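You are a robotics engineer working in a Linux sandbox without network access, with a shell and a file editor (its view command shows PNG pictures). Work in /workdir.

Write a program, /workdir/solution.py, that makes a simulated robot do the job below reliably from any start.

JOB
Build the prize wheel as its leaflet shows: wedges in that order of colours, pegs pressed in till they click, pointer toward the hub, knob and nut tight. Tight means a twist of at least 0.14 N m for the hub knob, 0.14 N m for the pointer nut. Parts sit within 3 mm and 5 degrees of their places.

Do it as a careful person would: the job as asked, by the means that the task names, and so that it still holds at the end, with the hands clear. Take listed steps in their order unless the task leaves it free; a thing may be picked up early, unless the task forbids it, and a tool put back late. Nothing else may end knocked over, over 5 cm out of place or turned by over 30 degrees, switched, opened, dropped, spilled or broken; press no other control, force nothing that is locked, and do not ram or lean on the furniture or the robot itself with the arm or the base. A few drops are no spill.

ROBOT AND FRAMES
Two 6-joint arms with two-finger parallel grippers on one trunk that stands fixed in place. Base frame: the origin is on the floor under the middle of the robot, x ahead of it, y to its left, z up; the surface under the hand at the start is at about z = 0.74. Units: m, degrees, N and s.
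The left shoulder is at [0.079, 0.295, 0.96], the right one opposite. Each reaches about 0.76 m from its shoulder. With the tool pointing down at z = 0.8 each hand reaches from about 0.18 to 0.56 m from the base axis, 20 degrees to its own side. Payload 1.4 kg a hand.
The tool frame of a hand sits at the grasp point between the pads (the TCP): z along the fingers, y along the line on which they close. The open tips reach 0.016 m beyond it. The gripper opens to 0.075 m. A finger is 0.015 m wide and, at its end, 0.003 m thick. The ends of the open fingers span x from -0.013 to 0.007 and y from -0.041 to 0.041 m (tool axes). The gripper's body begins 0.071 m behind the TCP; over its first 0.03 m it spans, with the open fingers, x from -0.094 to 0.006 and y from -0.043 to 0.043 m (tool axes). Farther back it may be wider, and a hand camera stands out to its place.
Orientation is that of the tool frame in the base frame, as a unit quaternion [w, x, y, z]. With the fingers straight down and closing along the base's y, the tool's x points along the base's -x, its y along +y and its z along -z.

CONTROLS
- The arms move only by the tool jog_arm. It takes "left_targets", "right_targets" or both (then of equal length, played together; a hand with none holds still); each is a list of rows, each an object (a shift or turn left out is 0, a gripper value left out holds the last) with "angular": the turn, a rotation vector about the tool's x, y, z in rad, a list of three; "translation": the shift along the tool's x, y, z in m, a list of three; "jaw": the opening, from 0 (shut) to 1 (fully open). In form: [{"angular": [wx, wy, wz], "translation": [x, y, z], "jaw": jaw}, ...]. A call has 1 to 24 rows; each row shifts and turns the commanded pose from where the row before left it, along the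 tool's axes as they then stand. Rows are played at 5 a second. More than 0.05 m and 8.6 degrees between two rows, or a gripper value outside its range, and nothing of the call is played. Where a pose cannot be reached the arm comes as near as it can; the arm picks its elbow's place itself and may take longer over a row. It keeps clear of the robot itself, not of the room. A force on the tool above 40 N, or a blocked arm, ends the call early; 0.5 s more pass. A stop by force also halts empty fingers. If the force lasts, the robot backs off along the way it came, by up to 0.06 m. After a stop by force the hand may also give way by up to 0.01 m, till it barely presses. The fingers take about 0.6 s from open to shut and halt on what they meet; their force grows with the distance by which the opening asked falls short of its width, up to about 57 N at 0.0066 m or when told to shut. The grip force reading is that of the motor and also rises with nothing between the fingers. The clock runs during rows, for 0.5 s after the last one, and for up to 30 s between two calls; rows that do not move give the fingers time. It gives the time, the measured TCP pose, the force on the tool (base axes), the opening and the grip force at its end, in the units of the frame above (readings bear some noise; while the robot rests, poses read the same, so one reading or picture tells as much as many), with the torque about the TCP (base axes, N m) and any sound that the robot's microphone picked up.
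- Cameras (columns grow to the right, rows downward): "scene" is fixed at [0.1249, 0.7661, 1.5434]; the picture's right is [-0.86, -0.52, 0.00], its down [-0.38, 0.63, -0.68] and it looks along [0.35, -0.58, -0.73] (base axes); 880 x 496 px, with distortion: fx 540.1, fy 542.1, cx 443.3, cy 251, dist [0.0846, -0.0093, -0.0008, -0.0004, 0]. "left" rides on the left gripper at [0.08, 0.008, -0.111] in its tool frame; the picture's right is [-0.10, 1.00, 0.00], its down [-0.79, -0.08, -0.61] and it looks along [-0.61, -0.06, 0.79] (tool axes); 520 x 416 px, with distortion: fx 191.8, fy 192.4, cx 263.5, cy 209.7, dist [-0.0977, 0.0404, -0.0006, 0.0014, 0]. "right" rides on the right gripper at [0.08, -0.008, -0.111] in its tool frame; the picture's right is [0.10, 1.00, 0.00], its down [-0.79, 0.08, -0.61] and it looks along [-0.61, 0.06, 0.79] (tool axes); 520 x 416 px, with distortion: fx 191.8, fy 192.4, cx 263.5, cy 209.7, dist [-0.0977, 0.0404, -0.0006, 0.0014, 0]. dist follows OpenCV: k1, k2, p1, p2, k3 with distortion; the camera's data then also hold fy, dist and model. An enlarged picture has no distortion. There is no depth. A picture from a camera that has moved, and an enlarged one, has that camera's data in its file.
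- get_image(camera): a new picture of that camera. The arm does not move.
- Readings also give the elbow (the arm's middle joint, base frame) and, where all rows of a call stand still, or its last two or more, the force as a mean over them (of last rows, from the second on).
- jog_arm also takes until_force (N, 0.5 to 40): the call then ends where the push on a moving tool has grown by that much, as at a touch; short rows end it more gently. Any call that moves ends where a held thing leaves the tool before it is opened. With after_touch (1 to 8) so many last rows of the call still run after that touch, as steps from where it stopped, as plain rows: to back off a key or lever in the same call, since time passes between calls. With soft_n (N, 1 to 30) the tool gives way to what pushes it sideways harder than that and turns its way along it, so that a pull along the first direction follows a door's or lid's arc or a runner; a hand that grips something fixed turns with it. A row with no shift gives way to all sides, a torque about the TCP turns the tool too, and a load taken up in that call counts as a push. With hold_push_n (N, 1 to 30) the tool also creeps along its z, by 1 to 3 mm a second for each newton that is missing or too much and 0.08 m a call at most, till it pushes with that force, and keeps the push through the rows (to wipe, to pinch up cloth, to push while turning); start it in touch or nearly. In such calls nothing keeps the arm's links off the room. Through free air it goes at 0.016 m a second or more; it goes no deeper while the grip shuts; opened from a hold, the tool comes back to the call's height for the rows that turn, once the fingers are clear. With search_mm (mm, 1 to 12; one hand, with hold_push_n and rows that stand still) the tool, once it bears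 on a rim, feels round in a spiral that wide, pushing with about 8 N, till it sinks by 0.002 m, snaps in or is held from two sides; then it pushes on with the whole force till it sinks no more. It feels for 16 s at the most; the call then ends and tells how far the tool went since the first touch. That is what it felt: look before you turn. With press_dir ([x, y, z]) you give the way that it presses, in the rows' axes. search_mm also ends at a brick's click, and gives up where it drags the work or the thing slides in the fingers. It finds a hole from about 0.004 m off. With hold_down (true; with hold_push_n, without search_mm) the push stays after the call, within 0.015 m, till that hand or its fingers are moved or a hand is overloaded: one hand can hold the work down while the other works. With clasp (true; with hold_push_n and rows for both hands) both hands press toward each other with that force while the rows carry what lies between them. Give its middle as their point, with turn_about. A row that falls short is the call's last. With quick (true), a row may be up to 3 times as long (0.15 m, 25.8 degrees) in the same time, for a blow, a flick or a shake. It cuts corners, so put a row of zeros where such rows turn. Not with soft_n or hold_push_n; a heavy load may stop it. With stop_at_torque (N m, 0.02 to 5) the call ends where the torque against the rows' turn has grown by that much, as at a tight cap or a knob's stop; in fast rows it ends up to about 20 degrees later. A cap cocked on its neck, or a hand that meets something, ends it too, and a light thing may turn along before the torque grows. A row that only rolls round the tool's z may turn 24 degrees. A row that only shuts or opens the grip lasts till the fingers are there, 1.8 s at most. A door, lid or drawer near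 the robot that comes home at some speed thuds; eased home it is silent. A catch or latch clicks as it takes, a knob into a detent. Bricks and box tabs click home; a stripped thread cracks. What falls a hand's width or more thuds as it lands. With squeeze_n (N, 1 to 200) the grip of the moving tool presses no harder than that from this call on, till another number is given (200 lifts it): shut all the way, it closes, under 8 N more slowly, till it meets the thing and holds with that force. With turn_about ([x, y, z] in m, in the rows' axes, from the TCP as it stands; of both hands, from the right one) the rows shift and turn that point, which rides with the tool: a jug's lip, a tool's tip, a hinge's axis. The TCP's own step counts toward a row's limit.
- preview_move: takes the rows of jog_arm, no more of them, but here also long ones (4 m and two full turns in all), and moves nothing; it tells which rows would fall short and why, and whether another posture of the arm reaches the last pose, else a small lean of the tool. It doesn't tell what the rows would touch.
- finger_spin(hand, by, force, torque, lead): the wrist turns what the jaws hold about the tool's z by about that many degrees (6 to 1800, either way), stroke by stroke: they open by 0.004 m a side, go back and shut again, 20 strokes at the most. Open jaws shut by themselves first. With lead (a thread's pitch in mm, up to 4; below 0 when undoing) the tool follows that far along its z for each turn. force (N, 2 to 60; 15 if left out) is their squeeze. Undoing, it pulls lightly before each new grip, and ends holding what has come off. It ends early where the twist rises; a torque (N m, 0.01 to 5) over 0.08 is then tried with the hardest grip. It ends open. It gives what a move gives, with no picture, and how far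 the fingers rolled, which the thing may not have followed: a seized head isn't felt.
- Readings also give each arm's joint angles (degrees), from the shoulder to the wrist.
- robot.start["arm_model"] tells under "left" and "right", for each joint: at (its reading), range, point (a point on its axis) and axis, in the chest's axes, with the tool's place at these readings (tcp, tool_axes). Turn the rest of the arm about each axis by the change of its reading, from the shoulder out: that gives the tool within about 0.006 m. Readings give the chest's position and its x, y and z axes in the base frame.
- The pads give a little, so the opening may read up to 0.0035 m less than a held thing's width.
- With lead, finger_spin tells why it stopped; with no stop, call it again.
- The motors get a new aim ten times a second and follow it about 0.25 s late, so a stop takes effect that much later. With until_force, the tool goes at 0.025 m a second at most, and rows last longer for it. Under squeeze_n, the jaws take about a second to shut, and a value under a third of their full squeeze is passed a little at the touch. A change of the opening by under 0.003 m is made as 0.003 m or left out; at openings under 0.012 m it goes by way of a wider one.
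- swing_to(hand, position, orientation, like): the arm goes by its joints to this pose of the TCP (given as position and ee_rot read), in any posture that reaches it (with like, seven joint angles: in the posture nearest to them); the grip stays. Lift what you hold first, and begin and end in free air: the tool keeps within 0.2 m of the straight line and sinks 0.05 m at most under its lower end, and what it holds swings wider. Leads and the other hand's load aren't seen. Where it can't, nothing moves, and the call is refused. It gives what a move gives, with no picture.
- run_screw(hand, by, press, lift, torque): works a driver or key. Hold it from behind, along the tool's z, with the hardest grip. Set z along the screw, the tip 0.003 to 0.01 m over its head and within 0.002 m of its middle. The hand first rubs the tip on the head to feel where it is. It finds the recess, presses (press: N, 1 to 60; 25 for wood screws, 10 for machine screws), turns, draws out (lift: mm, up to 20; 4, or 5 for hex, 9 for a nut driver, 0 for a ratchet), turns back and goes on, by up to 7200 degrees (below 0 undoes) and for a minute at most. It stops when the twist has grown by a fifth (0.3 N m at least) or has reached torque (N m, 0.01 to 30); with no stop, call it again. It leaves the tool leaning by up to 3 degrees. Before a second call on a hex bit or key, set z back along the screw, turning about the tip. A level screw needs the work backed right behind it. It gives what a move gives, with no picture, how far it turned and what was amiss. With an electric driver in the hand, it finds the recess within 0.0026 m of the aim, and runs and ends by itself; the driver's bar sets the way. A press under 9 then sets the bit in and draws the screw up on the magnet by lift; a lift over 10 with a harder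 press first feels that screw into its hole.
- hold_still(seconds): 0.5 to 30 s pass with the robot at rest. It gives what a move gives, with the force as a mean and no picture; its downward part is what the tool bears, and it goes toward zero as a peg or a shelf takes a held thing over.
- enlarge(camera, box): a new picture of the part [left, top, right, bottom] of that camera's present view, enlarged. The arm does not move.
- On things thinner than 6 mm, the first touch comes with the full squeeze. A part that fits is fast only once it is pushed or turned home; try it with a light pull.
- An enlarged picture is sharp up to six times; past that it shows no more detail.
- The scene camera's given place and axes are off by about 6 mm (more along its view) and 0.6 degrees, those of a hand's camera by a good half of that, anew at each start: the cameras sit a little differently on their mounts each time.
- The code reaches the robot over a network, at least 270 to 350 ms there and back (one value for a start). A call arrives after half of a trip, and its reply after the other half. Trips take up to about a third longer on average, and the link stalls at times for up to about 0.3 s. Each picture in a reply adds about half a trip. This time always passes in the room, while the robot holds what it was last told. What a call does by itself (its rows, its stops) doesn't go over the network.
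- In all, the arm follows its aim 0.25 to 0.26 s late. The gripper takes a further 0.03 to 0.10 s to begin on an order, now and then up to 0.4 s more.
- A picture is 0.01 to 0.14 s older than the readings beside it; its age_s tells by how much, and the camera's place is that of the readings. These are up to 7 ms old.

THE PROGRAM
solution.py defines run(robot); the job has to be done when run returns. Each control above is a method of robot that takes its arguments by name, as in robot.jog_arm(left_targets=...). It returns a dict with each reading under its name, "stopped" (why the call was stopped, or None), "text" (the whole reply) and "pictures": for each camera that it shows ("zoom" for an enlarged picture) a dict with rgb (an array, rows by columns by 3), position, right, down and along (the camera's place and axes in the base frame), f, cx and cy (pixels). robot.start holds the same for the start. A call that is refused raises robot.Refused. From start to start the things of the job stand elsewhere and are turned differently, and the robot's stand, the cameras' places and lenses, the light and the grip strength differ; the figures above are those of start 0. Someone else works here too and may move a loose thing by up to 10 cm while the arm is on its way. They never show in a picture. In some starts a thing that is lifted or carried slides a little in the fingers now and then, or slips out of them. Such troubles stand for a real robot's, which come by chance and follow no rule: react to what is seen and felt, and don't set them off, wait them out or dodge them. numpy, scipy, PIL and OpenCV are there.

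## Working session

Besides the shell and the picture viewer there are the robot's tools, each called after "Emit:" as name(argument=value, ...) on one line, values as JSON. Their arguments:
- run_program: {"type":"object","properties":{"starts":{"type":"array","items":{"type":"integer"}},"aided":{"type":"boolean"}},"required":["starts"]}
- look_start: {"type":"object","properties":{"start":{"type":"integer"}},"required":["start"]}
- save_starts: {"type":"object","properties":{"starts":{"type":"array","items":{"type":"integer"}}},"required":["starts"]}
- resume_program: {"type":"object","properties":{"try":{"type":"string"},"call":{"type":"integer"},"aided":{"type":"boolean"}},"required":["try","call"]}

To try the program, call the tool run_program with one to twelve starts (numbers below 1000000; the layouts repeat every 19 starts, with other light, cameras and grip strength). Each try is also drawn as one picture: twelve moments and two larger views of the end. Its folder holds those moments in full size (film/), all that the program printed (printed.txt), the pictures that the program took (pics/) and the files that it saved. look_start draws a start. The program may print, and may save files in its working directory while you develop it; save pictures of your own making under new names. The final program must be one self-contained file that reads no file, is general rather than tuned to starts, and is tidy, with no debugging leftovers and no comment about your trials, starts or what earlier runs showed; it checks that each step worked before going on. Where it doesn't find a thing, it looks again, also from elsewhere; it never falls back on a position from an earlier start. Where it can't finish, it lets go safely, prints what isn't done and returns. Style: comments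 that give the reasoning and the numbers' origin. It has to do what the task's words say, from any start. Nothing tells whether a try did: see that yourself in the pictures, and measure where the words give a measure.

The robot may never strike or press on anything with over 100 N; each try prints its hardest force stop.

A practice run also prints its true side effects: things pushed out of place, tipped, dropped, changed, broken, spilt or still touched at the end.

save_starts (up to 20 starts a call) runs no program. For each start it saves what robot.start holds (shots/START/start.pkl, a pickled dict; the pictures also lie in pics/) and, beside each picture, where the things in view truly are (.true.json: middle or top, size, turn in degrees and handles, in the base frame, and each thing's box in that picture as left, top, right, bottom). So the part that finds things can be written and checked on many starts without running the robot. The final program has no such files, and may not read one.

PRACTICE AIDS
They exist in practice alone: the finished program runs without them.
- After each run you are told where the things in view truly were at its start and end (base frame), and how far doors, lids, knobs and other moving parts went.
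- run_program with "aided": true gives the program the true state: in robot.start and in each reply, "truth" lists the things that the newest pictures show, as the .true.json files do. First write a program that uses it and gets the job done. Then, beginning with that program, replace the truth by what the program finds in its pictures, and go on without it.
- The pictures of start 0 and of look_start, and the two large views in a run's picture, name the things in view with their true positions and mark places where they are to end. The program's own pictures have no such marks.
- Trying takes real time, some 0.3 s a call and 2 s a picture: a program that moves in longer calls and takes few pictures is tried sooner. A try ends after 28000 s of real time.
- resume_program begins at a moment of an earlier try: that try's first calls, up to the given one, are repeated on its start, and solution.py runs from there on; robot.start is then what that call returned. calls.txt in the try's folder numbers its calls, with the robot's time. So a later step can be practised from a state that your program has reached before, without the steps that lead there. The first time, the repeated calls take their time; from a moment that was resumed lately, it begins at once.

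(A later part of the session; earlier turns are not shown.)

```bash
cd /workdir; cat dev/src/60_plan.py dev/src/62_model.py; cat dev/dry.py
```

```text
# ---------------------------------------------------------------------------------------------
# Choosing the arm, the grip and, where one grip will not do, a spot to put the part down between
# ---------------------------------------------------------------------------------------------

Leg = collections.namedtuple("Leg", "cost arm grip goal final")
NO_LEG = Leg(np.inf, None, None, None, False)
OPENINGS = np.array([9, 4]) * MM     # room beside each finger: as liked, and the least
REGRIP_COST = 2.5                    # in the units of strain()
STROKE = turn(2, -np.linspace(0, 52, 9) * DEG)


def opened(width, room):
    return np.minimum(width + 2 * room, FULL_GAP)


def strain(arm, tools, rise=0.03):
    """How awkward it is to bring the tool down to each pose from this high; inf if impossible."""
    q = arm.chain.joints(tools)
    slack = np.minimum(arm.slack(q), arm.slack(arm.chain.joints(shift(z=rise) @ tools)) + 2 * DEG)
    tilt = np.pi - lean_of(tools)
    cost = (0.4 * (tilt / (30 * DEG)) ** 2 + 3 * np.maximum(1 - slack / (16 * DEG), 0) ** 2
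            + 0.15 * q[..., 5] ** 2 + 0.3 * q[..., 4] ** 2)
    for bad in arm.shunned:
        cost += 1.5 * np.exp(-(length(q - bad) / (25 * DEG)) ** 2)
    return np.where(slack > 3 * DEG, cost, np.inf)


def crowding(obstacles, tools, widths, wanted):
    """What the neighbours add to the cost of the wanted tool poses, with the fingers opened."""
    cost, widths = np.full(wanted.shape, np.inf), np.broadcast_to(widths, wanted.shape)
    for width in np.unique(widths[wanted]):
        these = wanted & (widths == width)
        _, first, back = np.unique(tools[these].round(4) + 0.0, axis=0, return_index=True, return_inverse=True)
        poses, extra = tools[these][first], np.full(len(first), np.inf)
        for price, room, ease in ((0, OPENINGS[0], 1), (0.7, OPENINGS[1], 1), (2, OPENINGS[1], 0)):
            left = np.nonzero(np.isinf(extra))[0]
            for batch in np.array_split(left, len(left) // 200 + 1):
                extra[batch[obstacles.clears(poses[batch], opened(width, room), ease)]] = price
        cost[these] = extra[back]
    return cost


def grip_costs(arms, obstacles, rest, poses, rise=0.03):
    """By arm, pose of the part and grip. Without obstacles, only the reach counts."""
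    tools = poses[:, None] @ rest.grips
    cost = np.array([strain(arm, tools, rise) for arm in arms])
    if obstacles is not None:
        cost += crowding(obstacles, tools, rest.widths, np.isfinite(cost).any(0))
    return cost


def stroke_costs(arms, obstacles, rest, poses, rise=0.03):
    """Like grip_costs, for turning the part clockwise from straight above. An elbow that is nearly
    straight would drag the stand about with the least error."""
    costs = [grip_costs(arms, obstacles, rest, poses @ step, rise) for step in STROKE[[0, 4, -1]]]
    tools = poses[:, None] @ rest.grips
    bend = np.array([arm.chain.joints(poses[:, None] @ STROKE[[0, -1], None, None] @ rest.grips)[..., 2].min(0)
                     - arm.chain.crook for arm in arms])
    stiff = 8 * np.maximum(1 - bend / (65 * DEG), 0) ** 2
    return np.where(lean_of(tools) > 179 * DEG, np.max(costs, axis=0) + stiff, np.inf)


def cheapest(costs):
    return np.unravel_index(costs.argmin(), costs.shape)


def free_spots(arms, room, part):
    """Poses on the table where the part could wait, with their costs. room: map of the free radius."""
    lie = inverse(part.footing) @ part.pose
    spare = (room - length(carry(lie, part.shape.corners)[:, :2]).max())[::8, ::8]
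    places = CELLS[::8, ::8][spare > 10 * MM]
    cost = 2 * np.maximum(1 - spare[spare > 10 * MM] / 0.05, 0) ** 2 + 1.5 * apart(places, place_of(part.pose))
    # Half of the spots are for the left hand's reach, half for the right's, some for both.
    far = np.array([np.maximum(apart(places, arm.chain.base) - 0.45, 0) for arm in arms])
    keep = np.unique([np.argsort(cost + 12 * f)[:24:2] for f in (far[0], far[1], far.max(0), far.min(0))])
    yaws = np.arange(0, 360, 20) * DEG if part.period or not part.rest.upright else np.zeros(1)
    poses = upright(at_height(places[keep], 0.0)[:, None], yaws) @ lie
    return poses.reshape(-1, 4, 4), np.repeat(cost[keep], len(yaws))


def first_leg(arms, obstacles, room, part, start, finish, goals):
    """The first move of the cheapest way to one of the goals, or by way of a spot if there are none.

    start and finish are the grip_costs where the part is and where it is to go.
    """
    rest = part.rest
    side, goal, grip = cheapest(start + finish)
    best = NO_LEG if goals is None else Leg((start + finish).min(), arms[side], grip, goals[goal], True)
    finish = finish.min(1, keepdims=True)
    if best.cost <= start.min() + finish.min() + REGRIP_COST:
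        return best
    spots, prices = free_spots(arms, room, part)
    between = grip_costs(arms, None, rest, spots)
    bounds = (start + between).min((0, 2)) + (between + finish).min((0, 2)) + prices + REGRIP_COST
    for k in np.argsort(bounds)[:150]:
        if bounds[k] >= best.cost - 0.1:
            break
        costs = grip_costs(arms, obstacles, rest, spots[k][None])
        cost = (start + costs).min() + (costs + finish).min() + prices[k] + REGRIP_COST
        if cost < best.cost:
            side, _, grip = cheapest(start + costs)
            best = Leg(cost, arms[side], grip, spots[k], False)
    return best
# ---------------------------------------------------------------------------------------------
# The state of the work
# ---------------------------------------------------------------------------------------------

HOLE_RADIUS = 62 * MM
SPINS = turn(2, np.arange(0, 360, 15) * DEG)
# Where each part sits on the stand, and how far above that it slips onto its shaft or into its hole.
SEATS = {"bearing": (0, 20.8, 63.7), "disc": (0, 32.8, 51.7), "collar": (0, 64.8, 19.7), "knob": (0, 74.8, 9.7),
         "post": (ROD_X, 20.3, 79.7), "pointer": (ROD_X, 80.3, 19.7), "nut": (ROD_X, 90.3, 9.7)}
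WEDGE_SEAT, WEDGE_ENTRY, PEG_SEAT, PEG_ENTRY = 12 * MM, 12 * MM, 3 * MM, 21 * MM    # over the disc's underside
# A peg drops only until its tip meets the narrow hole in the disc; the fingers let go a little above that.
PEG_PROUD, PEG_RELEASE = 8.5 * MM, 12.5 * MM


class Bench:
    """Where everything is believed to be."""

    def __init__(self, arms):
        self.arms, self.parts = arms, kit()
        self.stand, self.disc = self.parts["stand"], self.parts["disc"]
        self.inside = self.fixtures = None
        self.floor = 0.0

    def placed(self, but=()):
        return [part for part in self.parts.values() if part.pose is not None and part not in but]

    def lost(self):
        return [part for part in self.parts.values() if part.pose is None]

    def obstacles(self, but=()):
        return Obstacles(self.fixtures, self.placed(but))

    def room(self, obstacles):
        """For each cell, how far it is to the next thing or to the table's edge."""
        free = scipy.ndimage.distance_transform_edt(obstacles.heights == 0) * CELL
        return np.minimum(free, self.inside - 10 * MM)

    def wheel(self):
        return [part for part in self.placed() if part.fitted and part.shape in (DISC, WEDGE, PEG)]

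    def assembly(self):
        return [self.stand] + [part for part in self.placed([self.stand]) if part.fitted]

    def height_of(self, part):
        """Of the stand, or of the disc on it, as first measured from many sides."""
        return self.floor + (SEATS["disc"][1] * MM if part is self.disc else 0.0)

    def move_together(self, parts, pose):
        """Puts the first of these parts at pose, and the others with it."""
        change = pose @ inverse(parts[0].pose)
        for part in parts:
            part.pose = change @ part.pose

    def fixed(self):
        return [part for part in self.assembly() if part not in self.wheel()]

    def move_on_axle(self, parts, pose):
        """The wheel and the stand turn each by itself, but share the axle."""
        self.move_together(parts, pose)
        for group in (self.wheel(), self.fixed()):
            if group and group[0] is not parts[0]:
                self.move_together(group, shift(*(place_of(pose) - place_of(group[0].pose))[:2]) @ group[0].pose)

    def seats(self, part):
        """The poses in which the part is where it belongs, and its way down to them."""
        if part.shape is WEDGE:
            first = next((other for other in self.wheel() if other.shape is WEDGE), None)
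            if first is None:
                return self.free_holes(WEDGE) @ shift(z=WEDGE_SEAT), WEDGE_ENTRY
            onward = WEDGE_COLOURS.index(part.colour) - WEDGE_COLOURS.index(first.colour)
            slot = np.rint(yaw_of(inverse(self.disc.pose) @ first.pose) / (60 * DEG)) + onward
            return (self.disc.pose @ turn(2, slot * 60 * DEG) @ shift(HOLE_RADIUS, 0, WEDGE_SEAT))[None], WEDGE_ENTRY
        if part.shape is PEG:
            return (self.free_holes(PEG)[:, None] @ shift(z=PEG_SEAT) @ SPINS).reshape(-1, 4, 4), PEG_ENTRY
        x, z, entry = np.array(SEATS[part.name]) * MM
        # The pointer's tip is on its -x, where the hub is; the disc may have any turn.
        return self.stand.pose @ shift(x, 0, z) @ (SPINS[:1] if part.shape is POINTER else SPINS), entry

    def seat_under(self, part):
        """Of a wedge or peg that is on the wheel."""
        slot = np.rint(np.arctan2(*place_of(inverse(self.disc.pose) @ part.pose)[1::-1]) / (60 * DEG))
        seat = self.disc.pose @ turn(2, slot * 60 * DEG) @ shift(HOLE_RADIUS)
        if part.shape is WEDGE:
            return seat @ shift(z=WEDGE_SEAT)
        return seat @ shift(z=PEG_SEAT) @ turn(2, yaw_of(inverse(seat) @ part.pose))

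    def free_holes(self, shape):
        holes = self.disc.pose @ turn(2, np.arange(6) * 60 * DEG) @ shift(HOLE_RADIUS)
        filled = [place_of(part.pose) for part in self.wheel() if part.shape is shape]
        return np.array([hole for hole in holes if all(apart(place_of(hole), f) > 0.02 for f in filled)])

    def pick_costs(self, part, obstacles):
        return grip_costs(self.arms, obstacles, part.rest, part.pose[None])

    def seat_costs(self, part, obstacles):
        """The grip_costs of getting the part into each of its seats."""
        goals, entry = self.seats(part)
        if part.shape in (KNOB, NUT):
            return stroke_costs(self.arms, obstacles, part.rest, goals, entry + 0.02)
        if part.shape is PEG:
            pressing = grip_costs(self.arms, obstacles, PEG_HEAD, goals[::len(SPINS)]).min((0, 2))
            return (grip_costs(self.arms, obstacles, part.rest, shift(z=PEG_RELEASE - 3 * MM) @ goals, 0.03)
                    + 0.5 * np.repeat(pressing, len(SPINS))[:, None])
        return grip_costs(self.arms, obstacles, part.rest, goals, entry + 0.02)

    def plan(self, part):
        """The next move that brings the part nearer to its seat."""
        obstacles = self.obstacles([part])
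        return first_leg(self.arms, obstacles, self.room(obstacles), part, self.pick_costs(part, obstacles),
                         self.seat_costs(part, obstacles), self.seats(part)[0])

    def handier_turn(self, part):
        """The turn of the wheel that makes an awkward seat on it easy to get at; else 0."""
        home, angles, costs = self.disc.pose, np.array(sorted(range(-150, 181, 30), key=abs)) * DEG, []
        for angle in angles:
            price = bool(angle) * (1.2 + abs(angle) / np.pi)
            if price < min(costs, default=np.inf) - 1:
                self.move_together(self.wheel(), home @ turn(2, angle))
                costs.append(self.seat_costs(part, self.obstacles([part])).min() + price)
        self.move_together(self.wheel(), home)
        note('turn costs', np.array(costs))  # dev
        return angles[np.argmin(costs)]

    def choose_site(self):
        """A pose for the stand where knob and nut can be turned from straight above, the table it
        needs on the way and there, and the parts that lie on that."""
        home, loose = self.stand.pose, self.placed([self.stand])
        edge = carry(home, along_lines(*np.array([mirrored(STAND_PLATE, 0), np.roll(mirrored(STAND_PLATE, 0), 1, 0)]) * MM,
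                                       4 * MM)[0])
        moves = at_height(np.mgrid[-0.24:0.01:0.01, -0.12:0.125:0.01].reshape(2, -1).T, 0.0)
        sites = upright(moves) @ home
        cost = np.zeros(len(sites))
        for name in ("knob", "nut"):
            x, z, _ = np.array(SEATS[name]) * MM
            cost += stroke_costs(self.arms, None, TURNING, sites @ shift(x, 0, z)).min((0, 2))
        cost += 8 * np.maximum(np.max([apart(place_of(sites), arm.chain.base) for arm in self.arms], 0) - 0.5, 0)
        swept = edge + moves[:, None, None] * np.linspace(0, 1, 25)[:, None, None]
        cost[(grown(self.fixtures, 6 * MM)[cell_of(swept[:, 2:])] > 0).any((1, 2))] = np.inf
        cost[self.inside[cell_of(swept[:, -1])].min(1) < 6 * MM] = np.inf
        in_way = []
        for part in loose:
            away = scipy.ndimage.distance_transform_edt(plan_of(part.shape, part.pose) == 0) * CELL
            near = away[cell_of(swept)].min(2)
            in_way.append((near[:, 2:].min(1) < 7 * MM) | (near[:, -1] < 14 * MM)
                          | (away[cell_of(place_of(sites))] < 0.09))
            cost += in_way[-1] * (0.3 + 5 * part.shape.size)
        k = cost.argmin()
        if np.isinf(cost[k]):
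            raise Trouble("there is no place for the stand within reach")
        # The way there and the finished wheel are kept free.
        reserved = np.max([plan_of(STAND, upright(moves[k] * share) @ home) for share in np.linspace(0, 1, 9)], 0)
        reserved = np.maximum(np.minimum(reserved, 0.02), plan_of(FINISHED, sites[k]))
        blocking = [part for part, blocks in zip(loose, in_way) if blocks[k]]
        for part in loose:    # what the wheel would shut in has to go too
            if part not in blocking and part.shape not in (BEARING, DISC) and apart(place_of(part.pose), place_of(sites[k])) < 0.22:
                others = self.placed([part, self.stand, self.disc, *blocking])
                then = self.pick_costs(part, Obstacles(np.maximum(self.fixtures, plan_of(FINISHED, sites[k])), others)).min()
                if then > self.pick_costs(part, Obstacles(self.fixtures, others)).min() + 2:
                    blocking.append(part)
        return sites[k], reserved, blocking

    def plan_aside(self, part, site, reserved=0.0):
        """A move that gets the part out of the way, to where it is handy for the stand at this site."""
        obstacles = Obstacles(np.maximum(self.fixtures, reserved), self.placed([part]))
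        # What matters of its seat is about where it is and which way up.
        goals = site @ shift(ROD_X * MM * (part.name in ("post", "pointer", "nut")), 0, 0.06) @ SPINS
        finish = grip_costs(self.arms, None, part.rest, goals[:1] if part.shape is POINTER else goals)
        return first_leg(self.arms, obstacles, self.room(obstacles), part, self.pick_costs(part, self.obstacles([part])),
                         finish, None)
exec(open('dev/lib.py').read())
import traceback
OUT=[]
def note(*a,level=1):
    if a[0]=='PLAN': OUT.append('%s%s%s%s'%(a[1].replace(' wedge','').replace('peg ','p'),a[2][0].upper(),'' if a[6] else '>','(%.0f)'%a[4] if a[4]>(4 if a[6] else 7) else '')+('/%d'%a[8] if a[8]>38 else ''))
    if a[0]=='TURN': OUT.append('turn%d'%a[1])
    if a[0]=='HOVER' and a[3]>3: OUT.append('hover(%.0f)'%a[3])
    if a[0]=='TROUBLE': OUT.append('\n  !! %s'%a[1])
    if a[0]=='travel' and a[3]<2: OUT.append('e%d'%a[3])
def checkpoint(job): pass
print_=print
def print(*a): pass
def review(*a): pass
class Rb: Refused=ZeroDivisionError
def teleport(s,way,jaw=None): s.motors=way[-1]-s.bend(way[-1]); s.play=s.play*0; s.gap=jaw or s.gap
Arm.sweep=teleport; Arm.settle=lambda *a:None
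class Dry(Job):
    def at(s,T): teleport(s.arm,[s.arm.chain.joints(T,12*DEG)])
    def take(s,part,grip):
        hold=part.rest.grips[grip];w=part.rest.widths[grip]
        s.travel(shift(z=HOVER)@part.pose@hold,s.opening(part.pose@hold,w,part))
        if s.rng.random()<s.p:
            room=s.bench.room(s.bench.obstacles([part]));r=length(carry(inverse(part.footing)@part.pose,part.shape.corners)[:,:2]).max()
            for _ in range(30):
                a=s.rng.uniform(0,7);T=shift(*s.rng.uniform(.04,.1)*np.array([np.cos(a),np.sin(a)]))@part.pose
                if room[cell_of(place_of(T))]>r+.008 and min(apart(place_of(T),b.chain.base) for b in s.arms)<.66: part.pose=T;OUT.append('MOVED');return 1
        s.at(part.pose@hold);s.arm.gap=w;s.load=Load(part,inverse(hold),w,0,part.pose);part.pose=None
    def drop(s,goal,up):
        if s.load is None: return
        s.travel(shift(z=up)@goal@inverse(s.load.pose));p=s.load.part;p.pose=goal;s.load=None;return p
    def fit(s,part,goal):
        if s.drop(goal,s.bench.seats(part)[1]+.025): part.fitted=True
    def put_down(s,goal): s.drop(nudged(goal,np.r_[0,0,s.rng.normal(0,.03),s.rng.normal(0,.001,2),0]),.02)
    def press(s,peg):
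        s.hover_over(peg,PEG_HEAD,grip_costs(s.arms,s.bench.obstacles([peg]),PEG_HEAD,peg.pose[None])[:,0]);peg.fast=True
    def screw(s,part):
        s.hover_over(part,part.rest,stroke_costs(s.arms,s.bench.obstacles([part]),part.rest,(shift(z=.003)@part.pose)[None])[:,0]);part.fast=True
    def sight(s,*a): pass
    def look_round(s,*a): pass
    def withdraw(s): s.shaken=False; assert not s.load
    def slide(s,parts,handle,hold,width,path): s.bench.move_on_axle(parts,path[-1]);s.at(shift(z=HOVER)@path[-1]@hold)
    def search(s,part): raise ValueError
def job_of(s,seed=0,p=0):
    arms,poses,inside,H=load(f'dev/found/{s}.pkl');J=Dry.__new__(Dry);B=J.bench=Bench(arms);B.inside,B.fixtures=inside,H
    J.arms=arms;J.arm=arms[1];J.load=None;J.shaken=J.unsure=False;J.rng=np.random.default_rng(seed*100+s);J.p=p
    for a in arms: a.shunned=[];a.robot=Rb
    for k in poses: B.parts[k].pose=poses[k]
    if s==9: B.parts['bearing'].pose=upright([.73,-.157,0]);B.fixtures[(apart(CELLS,[.73,-.157])<.024)]=0
    if s==11: B.parts['peg 6'].pose=upright([.37,.122,.015],-78*DEG)@lying(7,18.5)
    for q in B.placed(): q.lay(q.pose)
    return J
def mapof(B,s):
    I=(np.dstack([np.sqrt(B.obstacles().heights/.1).clip(0,1)*255]*2+[(B.inside>0)*120]).astype(np.uint8)[::-1,::-1])[50:-40,60:-30].copy();cv2.putText(I,str(s),(10,40),0,1,(255,255,255),2);return I
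if __name__=='__main__':
  MISHAPS=0;p=float(sys.argv[1]);seed=int(sys.argv[2])
  for s in map(int,sys.argv[3:]):
    J=job_of(s,seed,p);t=time.time();OUT.clear()
    try: J.build()
    except Exception: OUT.append(traceback.format_exc()[-400:])
    ok=all(q.done for q in J.bench.parts.values())
    print_(s,'OK' if ok else 'FAIL','t%.0f'%(time.time()-t),(place_of(J.bench.stand.pose)[:2]*100).round(),len(OUT),' '.join(OUT if not os.getenv('Q') else OUT[-4:]*(not ok)),flush=True)
    if not ok: cv2.imwrite(f'dev/fail{s}.png',mapof(J.bench,s))
```

```bash
cd /workdir; cat dev/src/80_job.py dev/src/78_review.py
```

```text
# ---------------------------------------------------------------------------------------------
# The job
# ---------------------------------------------------------------------------------------------

# Views of the table for the left hand (mirrored for the right): x, y, height, heading, tilt. They
# also move every joint widely, which the calibration needs.
SURVEY = [(0.30, 0.42, 0.24, 0, 0), (0.42, 0.50, 0.19, -20, 15), (0.55, 0.36, 0.21, 10, 17),
          (0.42, 0.35, 0.18, -70, 45), (0.36, 0.33, 0.19, 0, -15), (0.40, 0.25, 0.29, -55, 20),
          (0.50, 0.20, 0.19, 10, 15), (0.30, 0.17, 0.23, 50, 5), (0.50, 0.10, 0.23, -10, 30),
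          (0.38, 0.08, 0.19, -100, -15), (0.46, -0.02, 0.22, -15, 35), (0.32, 0.05, 0.26, -20, 15),
          (0.40, 0.22, 0.18, -15, 55)]


# The leaflet's steps, in their order.
STEPS = [["stand"], ["bearing"], ["disc"], [colour + " wedge" for colour in WEDGE_COLOURS],
         [f"peg {k + 1}" for k in range(6)], ["collar"], ["knob"], ["post"], ["pointer"], ["nut"]]
# What a part may lie on besides the table: a flat part, the rack, the stand's plate, the disc, a wedge.
FLOORS = np.array([12, 15, 20, 44.8, 56.8]) * MM


MISHAPS = 6


class Job(Fitter):

    def survey(self):
        """Pictures of the whole table from both hands."""
        pictures = []
        for arm in self.arms:
            self.arm, side = arm, np.sign(arm.chain.base[1])
            for x, y, z, heading, tilt in SURVEY:
                arm.sweep([arm.chain.joints(hand_pose([x, y * side, z], heading * side * DEG, tilt * DEG))], FULL_GAP)
                pictures.append(arm.picture())
            arm.sweep([arm.chain.joints(arm.berth)])
        return pictures

    def find(self, plans, parts):
        """Gives these parts the likeliest poses that no other part has."""
        bench, kinds = self.bench, collections.defaultdict(list)
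        for part in sorted(parts, key=lambda part: -part.shape.size):
            kinds[part.shape, part.colour].append(part)
        for alike in kinds.values():
            finds = [find for plan in plans for find in plan.candidates(alike[0], len(alike), bench.placed())]
            for merit, pose, rest in sorted(finds, key=lambda find: -find[0]):
                if alike and merit > 0.3 and not is_taken(alike[0].shape, pose, bench.placed()):
                    part = alike.pop(0)
                    part.pose, part.rest = pose, rest
                    note('found', part.name, merit, place_of(pose) / MM, part.rests.index(rest), level=1 + (len(parts) > 3))  # dev

    def find_lost(self, pictures):
        """On the table first, then on top of other things."""
        for floors in ([0.0], FLOORS):
            if lost := self.bench.lost():
                self.find([Plan(pictures, floor, 2, self.bench.assembly()) for floor in floors], lost)
        for part in self.bench.placed(self.bench.assembly()):
            part.lay(part.pose)

    def prepare(self):
        """Calibrates both arms on the room, and finds the kit."""
        self.arms[1].sweep([self.arms[1].chain.joints(self.arms[1].berth)])
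        pictures = self.survey()
        misfit = calibrate(self.arms, pictures)
        note('calibrated', misfit)  # dev
        self.take_stock(pictures)

    def take_stock(self, pictures):
        bench, parts = self.bench, list(self.bench.parts.values())
        for arm in self.arms:
            arm.table_shade = table_shade([picture for picture in pictures if picture.arm is arm])
        self.find([Plan(pictures, 0.0, 7)], [part for part in parts if part.shape.size > 0.09])
        level(self.arms, pictures, parts)
        for part in parts:
            part.pose = None
        self.find([Plan(pictures)], parts)
        level(self.arms, pictures, parts)
        self.find_lost(pictures)
        bench.inside, bench.fixtures = table_and_fixtures(pictures, bench.placed())

    def search(self, part):
        """Looks for a lost part round the place where it last was, then all over the table."""
        pictures = []
        if part.last_seen is not None:
            self.use(min(self.arms, key=lambda arm: apart(arm.chain.base, part.last_seen) - 0.1 * (arm is self.arm)))
            pictures = self.look_round(at_height(part.last_seen, 0.0), 0.13)
            self.find_lost(pictures)
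        if part.pose is None:
            self.park()
            self.find_lost(pictures + self.survey())
        if part.pose is None:
            raise Trouble(f"the {part.name} is nowhere to be seen")

    def carry_out(self, part, legs):
        """Makes the cheapest of the planned moves."""
        k = np.argmin([leg.cost for leg in legs])
        part, leg = part[k], legs[k]
        note('PLAN', part.name, leg.arm.side if leg.arm else '-', 'cost', leg.cost, 'final', leg.final, 'tilt', (np.pi - lean_of(part.pose @ part.rest.grips[leg.grip or 0])) / DEG)  # dev
        if np.isinf(leg.cost):
            raise Trouble(f"no hand can move the {part.name} as it has to")
        self.use(leg.arm)
        self.take(part, leg.grip)
        if leg.final:
            self.fit(part, leg.goal)
        else:
            self.put_down(leg.goal)

    def bring_stand(self):
        """Clears the way for the stand, one part a time, and then draws it to where the hands work best."""
        bench, stand = self.bench, self.bench.stand
        site, reserved, in_way = bench.choose_site()
        note('SITE', place_of(site) / MM, [part.name for part in in_way])  # dev
        if in_way:
            return self.carry_out(in_way, [bench.plan_aside(part, site, reserved) for part in in_way])
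        if apart(place_of(site), place_of(stand.pose)) > 15 * MM:
            costs = grip_costs(self.arms, bench.obstacles([stand]), stand.rest, np.array([stand.pose, site])).sum(1)
            hold, width, _ = self.hover_over(stand, stand.rest, costs)
            self.sight([stand], place_of(stand.pose), 0.08, 1)
            self.slide([stand], stand, hold, width, [site])
            self.sight([stand], place_of(stand.pose), 0.08, 4)
        stand.fitted = True

    def work_on(self, parts):
        """One move toward getting these parts of a step done."""
        bench, shape = self.bench, parts[0].shape
        begun = [part for part in parts if part.fitted]
        if shape is STAND:
            self.bring_stand()
        elif begun:
            (self.press if shape is PEG else self.screw)(begun[0])
        else:
            legs = [bench.plan(part) for part in parts]
            easiest = parts[np.argmin([leg.cost for leg in legs])]
            if shape in (WEDGE, PEG) and (angle := bench.handier_turn(easiest)):
                self.turn_wheel(angle)
            else:
                self.carry_out(parts, legs)
        if shape in (WEDGE, PEG, NUT) and all(part.done for part in parts):
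            self.unsure = True

    def advance(self):
        """Does the next thing that the state of the work calls for; False when there is none."""
        bench = self.bench
        steps = [[bench.parts[name] for name in step if not bench.parts[name].done] for step in STEPS]
        parts = next(filter(None, steps), [])
        # The leaflet shows the red wedge under the pointer. That is set while the hub is free, and at the end.
        red = bench.parts["red wedge"]
        askew = wrap(yaw_of(bench.stand.pose) - yaw_of(red.pose)) if not parts or parts[0].shape is COLLAR else 0.0
        if self.unsure:
            self.use(min(self.arms, key=lambda arm: apart(arm.chain.base, place_of(bench.stand.pose)) - 0.1 * (arm is self.arm)))
            review(bench, self.look_round(place_of(bench.stand.pose) + 0.04 * UP, 0.11))
            self.unsure = False
        elif bench.lost():
            self.search(bench.lost()[0])
        elif abs(askew) > 3 * DEG:
            self.turn_wheel(askew)
        elif parts:
            self.work_on(parts)
        else:
            return False
        return True

    def build(self):
        """Works on through mishaps; about 50 moves make the whole job."""
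        mishaps = 0
        for _ in range(130):
            try:
                if self.shaken:
                    self.withdraw()
                checkpoint(self)  # dev
                if not self.advance():
                    return
            except (Trouble, self.arm.robot.Refused) as trouble:
                print(f"Mishap: {trouble}.")
                note('TROUBLE', trouble)  # dev
                mishaps, self.shaken = mishaps + 1, True
                self.arm.shunned.append(self.arm.joints)
                self.unsure |= self.bench.stand.fitted and apart(place_of(self.arm.pose), place_of(self.bench.stand.pose)) < 0.13
                if mishaps > MISHAPS:
                    return

    def retire(self):
        """Leaves the hands empty and clear, and says how the job stands."""
        for move in [self.withdraw] * self.shaken + [self.park]:
            try:
                move()
            except (Trouble, self.arm.robot.Refused) as trouble:
                print(f"Mishap: {trouble}.")
        undone = [part.name for part in self.bench.parts.values() if not part.done]
        if undone or self.unsure:
            print("Not done:", ", ".join(undone) or "the last look over the wheel")
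        else:
            print("The prize wheel is built.")
        note('RESULT', undone)  # dev


def run(robot):
    job = Job(robot)
    job.prepare()
    job.build()
    job.retire()
# ---------------------------------------------------------------------------------------------
# Looking the assembly over
# ---------------------------------------------------------------------------------------------

# A part under one that sits right sits right too, and is mostly hidden.
COVERS = {BEARING: DISC, DISC: WEDGE, COLLAR: KNOB, POST: POINTER, POINTER: NUT}


def relocate(bench, views, parts, turns, doubt):
    """Finds the stand or the wheel again, trying it at these turns (degrees) from where it was."""
    shape, finds = joined(parts), []
    screens = [(part.shape, part.pose) for part in bench.assembly() if part not in parts]
    start = flattened(parts[0].pose, bench.height_of(parts[0]))
    for angle in turns:
        pose, _, quality = fit_to_views(views, shape, start @ turn(2, angle * DEG), spread_of(0.2, 12, doubt, 0.5), screens)
        finds.append((quality, pose))
        if quality > 0.55:
            break
    quality, pose = max(finds, key=lambda find: find[0])
    note('relocate', parts[0].name, quality, difference(pose, parts[0].pose)[:3] / DEG, difference(pose, parts[0].pose)[3:] / MM)  # dev
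    if quality < 0.28:
        raise Trouble(f"the {parts[0].name} is not where it was")
    bench.move_on_axle(parts, pose)


def match_colours(bench, views):
    """The wheel's edges look alike at six turns; the colours tell which one it stands at."""
    wheel, poses = bench.wheel(), bench.disc.pose @ turn(2, np.arange(6) * 60 * DEG)
    wedges = [(part, inverse(bench.disc.pose) @ part.pose) for part in wheel if part.shape is WEDGE]
    fits = [sum(colour_fit(views, WEDGE, pose @ seat, part.colour) for part, seat in wedges) for pose in poses]
    bench.move_together(wheel, poses[np.argmax(fits)])


def inspect(bench, views, part):
    """Takes back what the pictures do not bear out of a part that is thought to be in its place."""
    screens = [(other.shape, other.pose) for other in bench.assembly() if other is not part]
    spread = spread_of(3, 4, 2, 3) if part.shape is WEDGE or not part.done else spread_of(1, 4, 1, 4)
    pose, _, quality = fit_to_views(views, part.shape, part.pose, spread, screens)
    colour = colour_fit(views, part.shape, pose, part.colour)
    off = length(carry(pose, part.shape.corners) - carry(part.pose, part.shape.corners)).max()
    off = off if part.period else length(place_of(pose) - place_of(part.pose))
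    note('inspect', part.name, quality, colour, 'off', off / MM, difference(pose, part.pose)[:3] / DEG, difference(pose, part.pose)[3:] / MM)  # dev
    pinned = part.shape is WEDGE and any(other.shape is PEG and apart(place_of(other.pose), place_of(part.pose)) < 0.02
                                         for other in bench.wheel())
    if quality * colour < 0.15:
        if not part.fast and not pinned:
            part.lose()
    elif part.shape in (PEG, KNOB, NUT):
        if not part.fast or pose[2, 3] - part.pose[2, 3] > 2.5 * MM:
            part.pose, part.fast = pose, False
    elif off > 2.5 * MM and not pinned:
        part.pose, part.fitted = pose, False


def review(bench, views):
    if bench.disc.fitted:
        relocate(bench, views, bench.wheel(), [0, 30], 6)
        match_colours(bench, views)
    relocate(bench, views, bench.fixed(), [0, 40, -40, 80, -80], 0.7 if bench.disc.fitted else 6)
    shapes = {part.shape for part in bench.assembly()}
    for part in bench.assembly()[1:]:
        if COVERS.get(part.shape) not in shapes:
            inspect(bench, views, part)
```

```bash
cd /workdir; cat dev/src/70_hands.py
```

```text
# ---------------------------------------------------------------------------------------------
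# Looking, taking and putting
# ---------------------------------------------------------------------------------------------

HOVER = 45 * MM     # over a grip: near enough for a sharp look, and the open fingers hide nothing
SQUEEZE = 35        # N
# A held part: its pose in tool axes, the gap, the arm's trim without it, and where it came from.
Load = collections.namedtuple("Load", "part pose width trim origin")


def flattened(pose, height):
    return upright(at_height(place_of(pose), height), yaw_of(pose))


def box_around(point, size):
    return point + size * np.array(list(itertools.product((-1, 1), repeat=3)))


class Hands:
    """Moves one arm at a time, while the other waits at its side."""

    def __init__(self, robot):
        self.arms = [Arm(robot, side) for side in SIDES]
        self.bench = Bench(self.arms)
        self.arm, self.load = self.arms[0], None
        self.shaken = False    # whether the hand is still where a mishap left it
        self.unsure = False    # whether the assembly has to be looked over before the work goes on

    def park(self):
        self.travel(self.arm.berth, FULL_GAP)

    def use(self, arm):
        if arm is not self.arm:
            self.park()
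            self.arm = arm

    def travel(self, goal, gap=None):
        """Straight up as far as needed, across by the joints, and straight down to the goal."""
        arm, obstacles = self.arm, self.bench.obstacles()
        load = self.load and carry(self.load.pose, skin(self.load.part.shape.solids, 8 * MM))
        for ease, floor in itertools.product((2, 1, 0), np.arange(0.04, 0.27, 0.02)):
            ends = [shift(z=max(floor - pose[2, 3], 0)) @ pose for pose in (arm.pose, goal)]
            up = arm.line(arm.pose, ends[0], 30 * MM)
            down = arm.line(goal, ends[1], 30 * MM)[::-1]
            across = arm.chain.pose(np.vstack([up[-1], arm.chain.steps(up[-1], down[0], 15 * MM)]))
            if obstacles.clears(across, max(arm.gap, gap or 0), ease, load).all():
                break
        else:
            raise Trouble("the hand has no free way")
        note('travel', arm.side, 'ease', ease, 'floor', floor, level=1 + (ease == 2))  # dev
        arm.sweep([*up, *down, arm.chain.joints(goal)], gap)
        arm.settle(goal, 10 * MM)

    def look_round(self, point, size, count=3):
        """Pictures of a place from several sides, as steep as the arm allows."""
        arm, pictures = self.arm, []
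        sides, slants = np.mgrid[-60:61:20, 5:66:10].reshape(2, -1) * DEG
        heading = np.arctan2(*(point - arm.chain.base)[1::-1])
        # The fingers hide the middle of the view; it is free 15 degrees off the tool's axis.
        sight = np.array([-np.sin(15 * DEG), 0, np.cos(15 * DEG)])
        tools = (hand_pose(point, heading + sides, slants - 15 * DEG)
                 @ shift(*(-max(0.24, 2.2 * size) * sight - place_of(arm.mount()))))
        tools = np.vstack([shift(z=rise) @ tools for rise in (0.0, 0.04)])
        worth = np.exp(-strain(arm, tools, 0.0)) * self.bench.obstacles().clears(tools, FULL_GAP, 2)
        while len(pictures) < count and worth.max() > 0:
            tool = tools[worth.argmax()]
            self.travel(tool, FULL_GAP)
            pictures.append(arm.picture(point + size * np.array([[1, 0, 0], [-1, 0, 0], [0, 1, 0], [0, -1, 0]])))
            eyes = place_of(tools @ arm.mount())
            worth *= np.minimum(length(eyes - place_of(tool @ arm.mount())) / 0.15, 1) ** 2
        return pictures

    def screens(self, picture, but=()):
        """What may stand between the camera and the thing looked at."""
        things = [(part.shape, part.pose) for part in self.bench.placed(but)]
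        things = [thing for thing in things if apart(place_of(thing[1]), place_of(picture.pose)) < 0.35]
        if self.load and self.load.part not in but:
            things.append((self.load.part.shape, picture.tool @ self.load.pose))
        return [(picture.hand, picture.tool)] + things

    def spot(self, part, spread):
        """A close look at a part. Returns where it is seen, and how sure it is that this is the part."""
        picture = self.arm.picture(box_around(carry(part.pose, part.shape.corners).mean(0), 0.3 * part.shape.size + 6 * MM))
        seen = observe(picture, part.shape, part.pose, spread, self.screens(picture, [part]))
        merit = seen.quality * colour_fit([picture], part.shape, seen.pose, part.colour)
        show(picture, 'spot ' + part.name, part.shape, part.pose, seen, merit)  # dev
        return seen.pose, merit

    def sight(self, parts, point, size, yaw):
        """A look round this point at parts of the assembly that move as one; yaw is their doubt in degrees."""
        bench = self.bench
        picture = self.arm.picture(box_around(point, size))
        pose, shape = flattened(parts[0].pose, bench.height_of(parts[0])), joined(parts)
        seen = observe(picture, shape, pose, spread_of(0.25, yaw, 2, 0.6), self.screens(picture, parts))
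        show(picture, 'sight ' + parts[0].name, shape, parts[0].pose, seen, 0)  # dev
        if seen.quality < 0.28:
            raise Trouble(f"the {parts[0].name} is not where it was")
        bench.move_on_axle(parts, seen.pose)

    def opening(self, tool, width, part):
        """How wide the fingers may open round the part, with the tool there."""
        wide, narrow = opened(width, OPENINGS)
        return wide if self.bench.obstacles([part]).clears(tool, wide, 1) else narrow

    def reach_for(self, part, tool, gap):
        """Down from above until the open fingers are round the part."""
        arm = self.arm
        top = carry(part.pose, part.shape.corners)[:, 2].max()
        tips = carry(tool, hand_shape(0).corners)[:, 2].min()
        over = shift(z=np.clip(top - tips + 5 * MM, 0, HOVER)) @ tool
        arm.glide(over, 12 * MM, jaw=gap)
        arm.settle(over, 1.5 * MM)
        arm.glide(tool, 5 * MM)
        note('reach', part.name, (place_of(arm.pose) - place_of(tool)) / MM)  # dev
        if length(place_of(arm.pose) - place_of(tool)) > 2.2 * MM:
            arm.settle(tool, 1.5 * MM)
        if length(place_of(arm.pose) - place_of(tool)) > 4 * MM:
            raise Trouble(f"the fingers did not get round the {part.name}")

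    def close_on(self, part, width, squeeze=SQUEEZE):
        self.arm.grip(0.0, squeeze)
        note('gap', self.arm.gap / MM, 'of', width / MM, level=1 + (squeeze < 20))  # dev
        # The pads give by up to 3.5 mm.
        if not -4.5 * MM < self.arm.gap - width < 2 * MM:
            raise Trouble(f"the fingers did not close on the {part.name}")

    def take(self, part, grip):
        arm, width, hold = self.arm, part.rest.widths[grip], part.rest.grips[grip]
        gap = self.opening(part.pose @ hold, width, part)
        self.travel(shift(z=HOVER) @ part.pose @ hold, gap)
        pose, merit = self.spot(part, spread_of(0.5, 0.3 / max(part.shape.size, 0.05), 2.5, 0.8))
        if merit < 0.3:
            part.lose()
            raise Trouble(f"the {part.name} is not where it was")
        part.lay(pose)
        self.reach_for(part, part.pose @ hold, gap)
        self.close_on(part, width)
        # The fingers have centred the part between them and turned it square to them.
        held = inverse(arm.pose) @ part.pose
        held = shift(y=inverse(hold)[1, 3] - held[1, 3]) @ held
        self.load, part.pose = Load(part, held, arm.gap, arm.trim, part.pose), None

    def check_load(self):
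        """Looks how the part sits in the fingers."""
        arm, (part, held, width, *_) = self.arm, self.load
        if arm.gap < width - 4 * MM:
            raise Trouble(f"the {part.name} slipped out of the fingers")
        picture = arm.picture(carry(arm.pose @ held, 1.15 * part.shape.corners - 0.15 * part.shape.corners.mean(0)))
        # Between the pads it can slide and swing, but hardly move along their closing line.
        axes = np.kron(np.eye(2), picture.tool[:3, :3])
        firm, loose = (axes @ np.diag(np.r_[np.multiply(turns, DEG), np.multiply(shifts, MM)] ** 2) @ axes.T
                       for turns, shifts in (((1, 2, 2), (0.8, 0.8, 0.8)), ((2, 7, 4), (3.5, 1.2, 3.5))))
        hand = [(picture.hand, picture.tool)]
        seen = observe(picture, part.shape, picture.tool @ held, firm, hand)
        show(picture, 'held ' + part.name, part.shape, picture.tool @ held, seen, 0)  # dev
        for _ in range(3):
            other = observe(picture, part.shape, seen.pose, loose, hand)
            if other.quality < seen.quality + 0.05:
                break
            seen = other
            show(picture, 'SLID ' + part.name, part.shape, picture.tool @ held, seen, 0)  # dev
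        if seen.quality < 0.4:
            raise Trouble(f"the {part.name} has shifted in the fingers")
        self.load = self.load._replace(pose=inverse(picture.tool) @ seen.pose)
        arm.tip = place_of(self.load.pose)
        note('  change in tool axes', difference(self.load.pose, held)[:3] / DEG, difference(self.load.pose, held)[3:] / MM, 'gap', arm.gap / MM)  # dev

    def height_over(self, goal):
        """How far the held part still is above this pose."""
        return (self.arm.pose @ self.load.pose)[2, 3] - goal[2, 3]

    def lower(self, goal, most=6):
        """Down to the goal in steps so short that the soft arm cannot push hard; where the part
        sticks, with up to so many newtons more. Returns the height that is left."""
        arm, tool, push = self.arm, goal @ inverse(self.load.pose), 0.0
        left = self.height_over(goal)
        while push <= most and left > 1.2 * MM:
            before = left
            arm.glide(shift(z=max(before - 16 * MM, -0.5 * MM * most)) @ tool, 5 * MM, push)
            left = self.height_over(goal)
            note('lower', before / MM, '->', left / MM, 'push', push, (place_of(arm.pose @ self.load.pose) - place_of(goal))[:2] / MM, arm.force[2])  # dev
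            if before - left < min(5 * MM, 0.5 * before):
                push += 3
        return left

    def let_go(self, pose):
        """Leaves the held part at this pose and draws the hand up."""
        arm, load = self.arm, self.load
        self.load, load.part.pose, arm.tip, arm.trim = None, pose, np.zeros(3), load.trim
        arm.grip(self.opening(arm.pose, load.width + 2 * MM, load.part))
        arm.glide(shift(z=HOVER) @ arm.pose)

    def put_down(self, goal):
        self.travel(shift(z=20 * MM) @ goal @ inverse(self.load.pose))
        self.check_load()
        self.lower(goal)
        self.let_go(shift(*(place_of(self.arm.pose @ self.load.pose) - place_of(goal))[:2]) @ goal)

    def withdraw(self):
        """After a mishap the hand rises clear, and what it still holds goes back where it came from."""
        arm, load = self.arm, self.load
        arm.send([arm.aim(arm.joints)] * 3)    # time for the fingers to shut, if they are empty
        if load and arm.gap < load.width - 4 * MM:
            load.part.lose(place_of(arm.pose))
            self.load, arm.trim = None, load.trim
        if not self.load:
            arm.tip = np.zeros(3)
            arm.grip(arm.gap + 8 * MM)
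        arm.glide(shift(z=HOVER) @ arm.pose)
        if self.load:
            self.travel(shift(z=30 * MM) @ load.origin @ inverse(load.pose))
            self.lower(load.origin, 3)
            self.let_go(load.origin)
        self.shaken = False

    def slide(self, parts, handle, hold, width, path):
        """Leads the first of these parts through these poses, with the tool at hold in its axes."""
        arm, part = self.arm, parts[0]
        gap = opened(width, OPENINGS[1] if part.fitted else OPENINGS[0])
        self.reach_for(handle, part.pose @ hold, gap)
        self.close_on(handle, width)
        held = inverse(arm.pose) @ part.pose
        for pose in path:
            arm.glide(pose @ hold, 8 * MM)
        # The drag bends the soft arm; so much farther it has to aim.
        arm.glide(nudged(pose @ hold, difference(pose @ hold, arm.pose)), 5 * MM)
        note('slid', difference(arm.pose @ held, path[-1]) * 1000)  # dev
        self.bench.move_on_axle(parts, flattened(arm.pose @ held, part.pose[2, 3]))
        arm.grip(gap)
        arm.glide(shift(z=HOVER + 0.01) @ arm.pose)

    def shoulder_line(self, tool):
        """Joint angles at this pose, and the turn of the shoulder alone that lowers the load by a metre.

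        However the shoulder jerks, the load then keeps to a known arc, and is not pushed aside.
        """
        q = self.arm.chain.joints(tool)
        return q, np.eye(6)[1] / -self.arm.chain.jacobian(q, place_of(tool @ self.load.pose))[5, 1]

    def probe(self, goal, entry, enough):
        """Tries to slip the held part onto its shaft or into its hole, which begins entry above the goal."""
        arm = self.arm
        q, per_metre = self.shoulder_line(shift(z=entry - 1 * MM) @ goal @ inverse(self.load.pose))
        start = arm.chain.pose(q - 7 * MM * per_metre)
        arm.glide(start)
        arm.settle(start, 0.8 * MM)
        start = arm.spare_heading(arm.chain.joints(start)[None])[0]
        # Friction takes up to 11 mm of the command; what is left pushes with 7 N at the most.
        for first, last in ((8, 21), (22, 25), (26, 29)):
            arm.send([arm.aim(start + depth * MM * per_metre) for depth in range(first, last, 2)])
            sunk = entry - self.height_over(goal)
            note('probe sunk', sunk / MM, (place_of(arm.pose @ self.load.pose) - place_of(goal))[:2] / MM, arm.force)  # dev
            if sunk > 4 * MM:
                break
        return sunk > enough

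    def comes_up(self):
        """Whether the held part follows a pull of some 3 N, which is half the weight of the stand."""
        arm, height = self.arm, self.arm.pose[2, 3]
        q, per_metre = self.shoulder_line(arm.pose)
        arm.send([arm.aim(q - rise * MM * per_metre) for rise in (0, 4, 7, 9, 11, 13, 13)])
        note('pull rise', (arm.pose[2, 3] - height) / MM, arm.force)  # dev
        return arm.pose[2, 3] - height > 3.5 * MM
```

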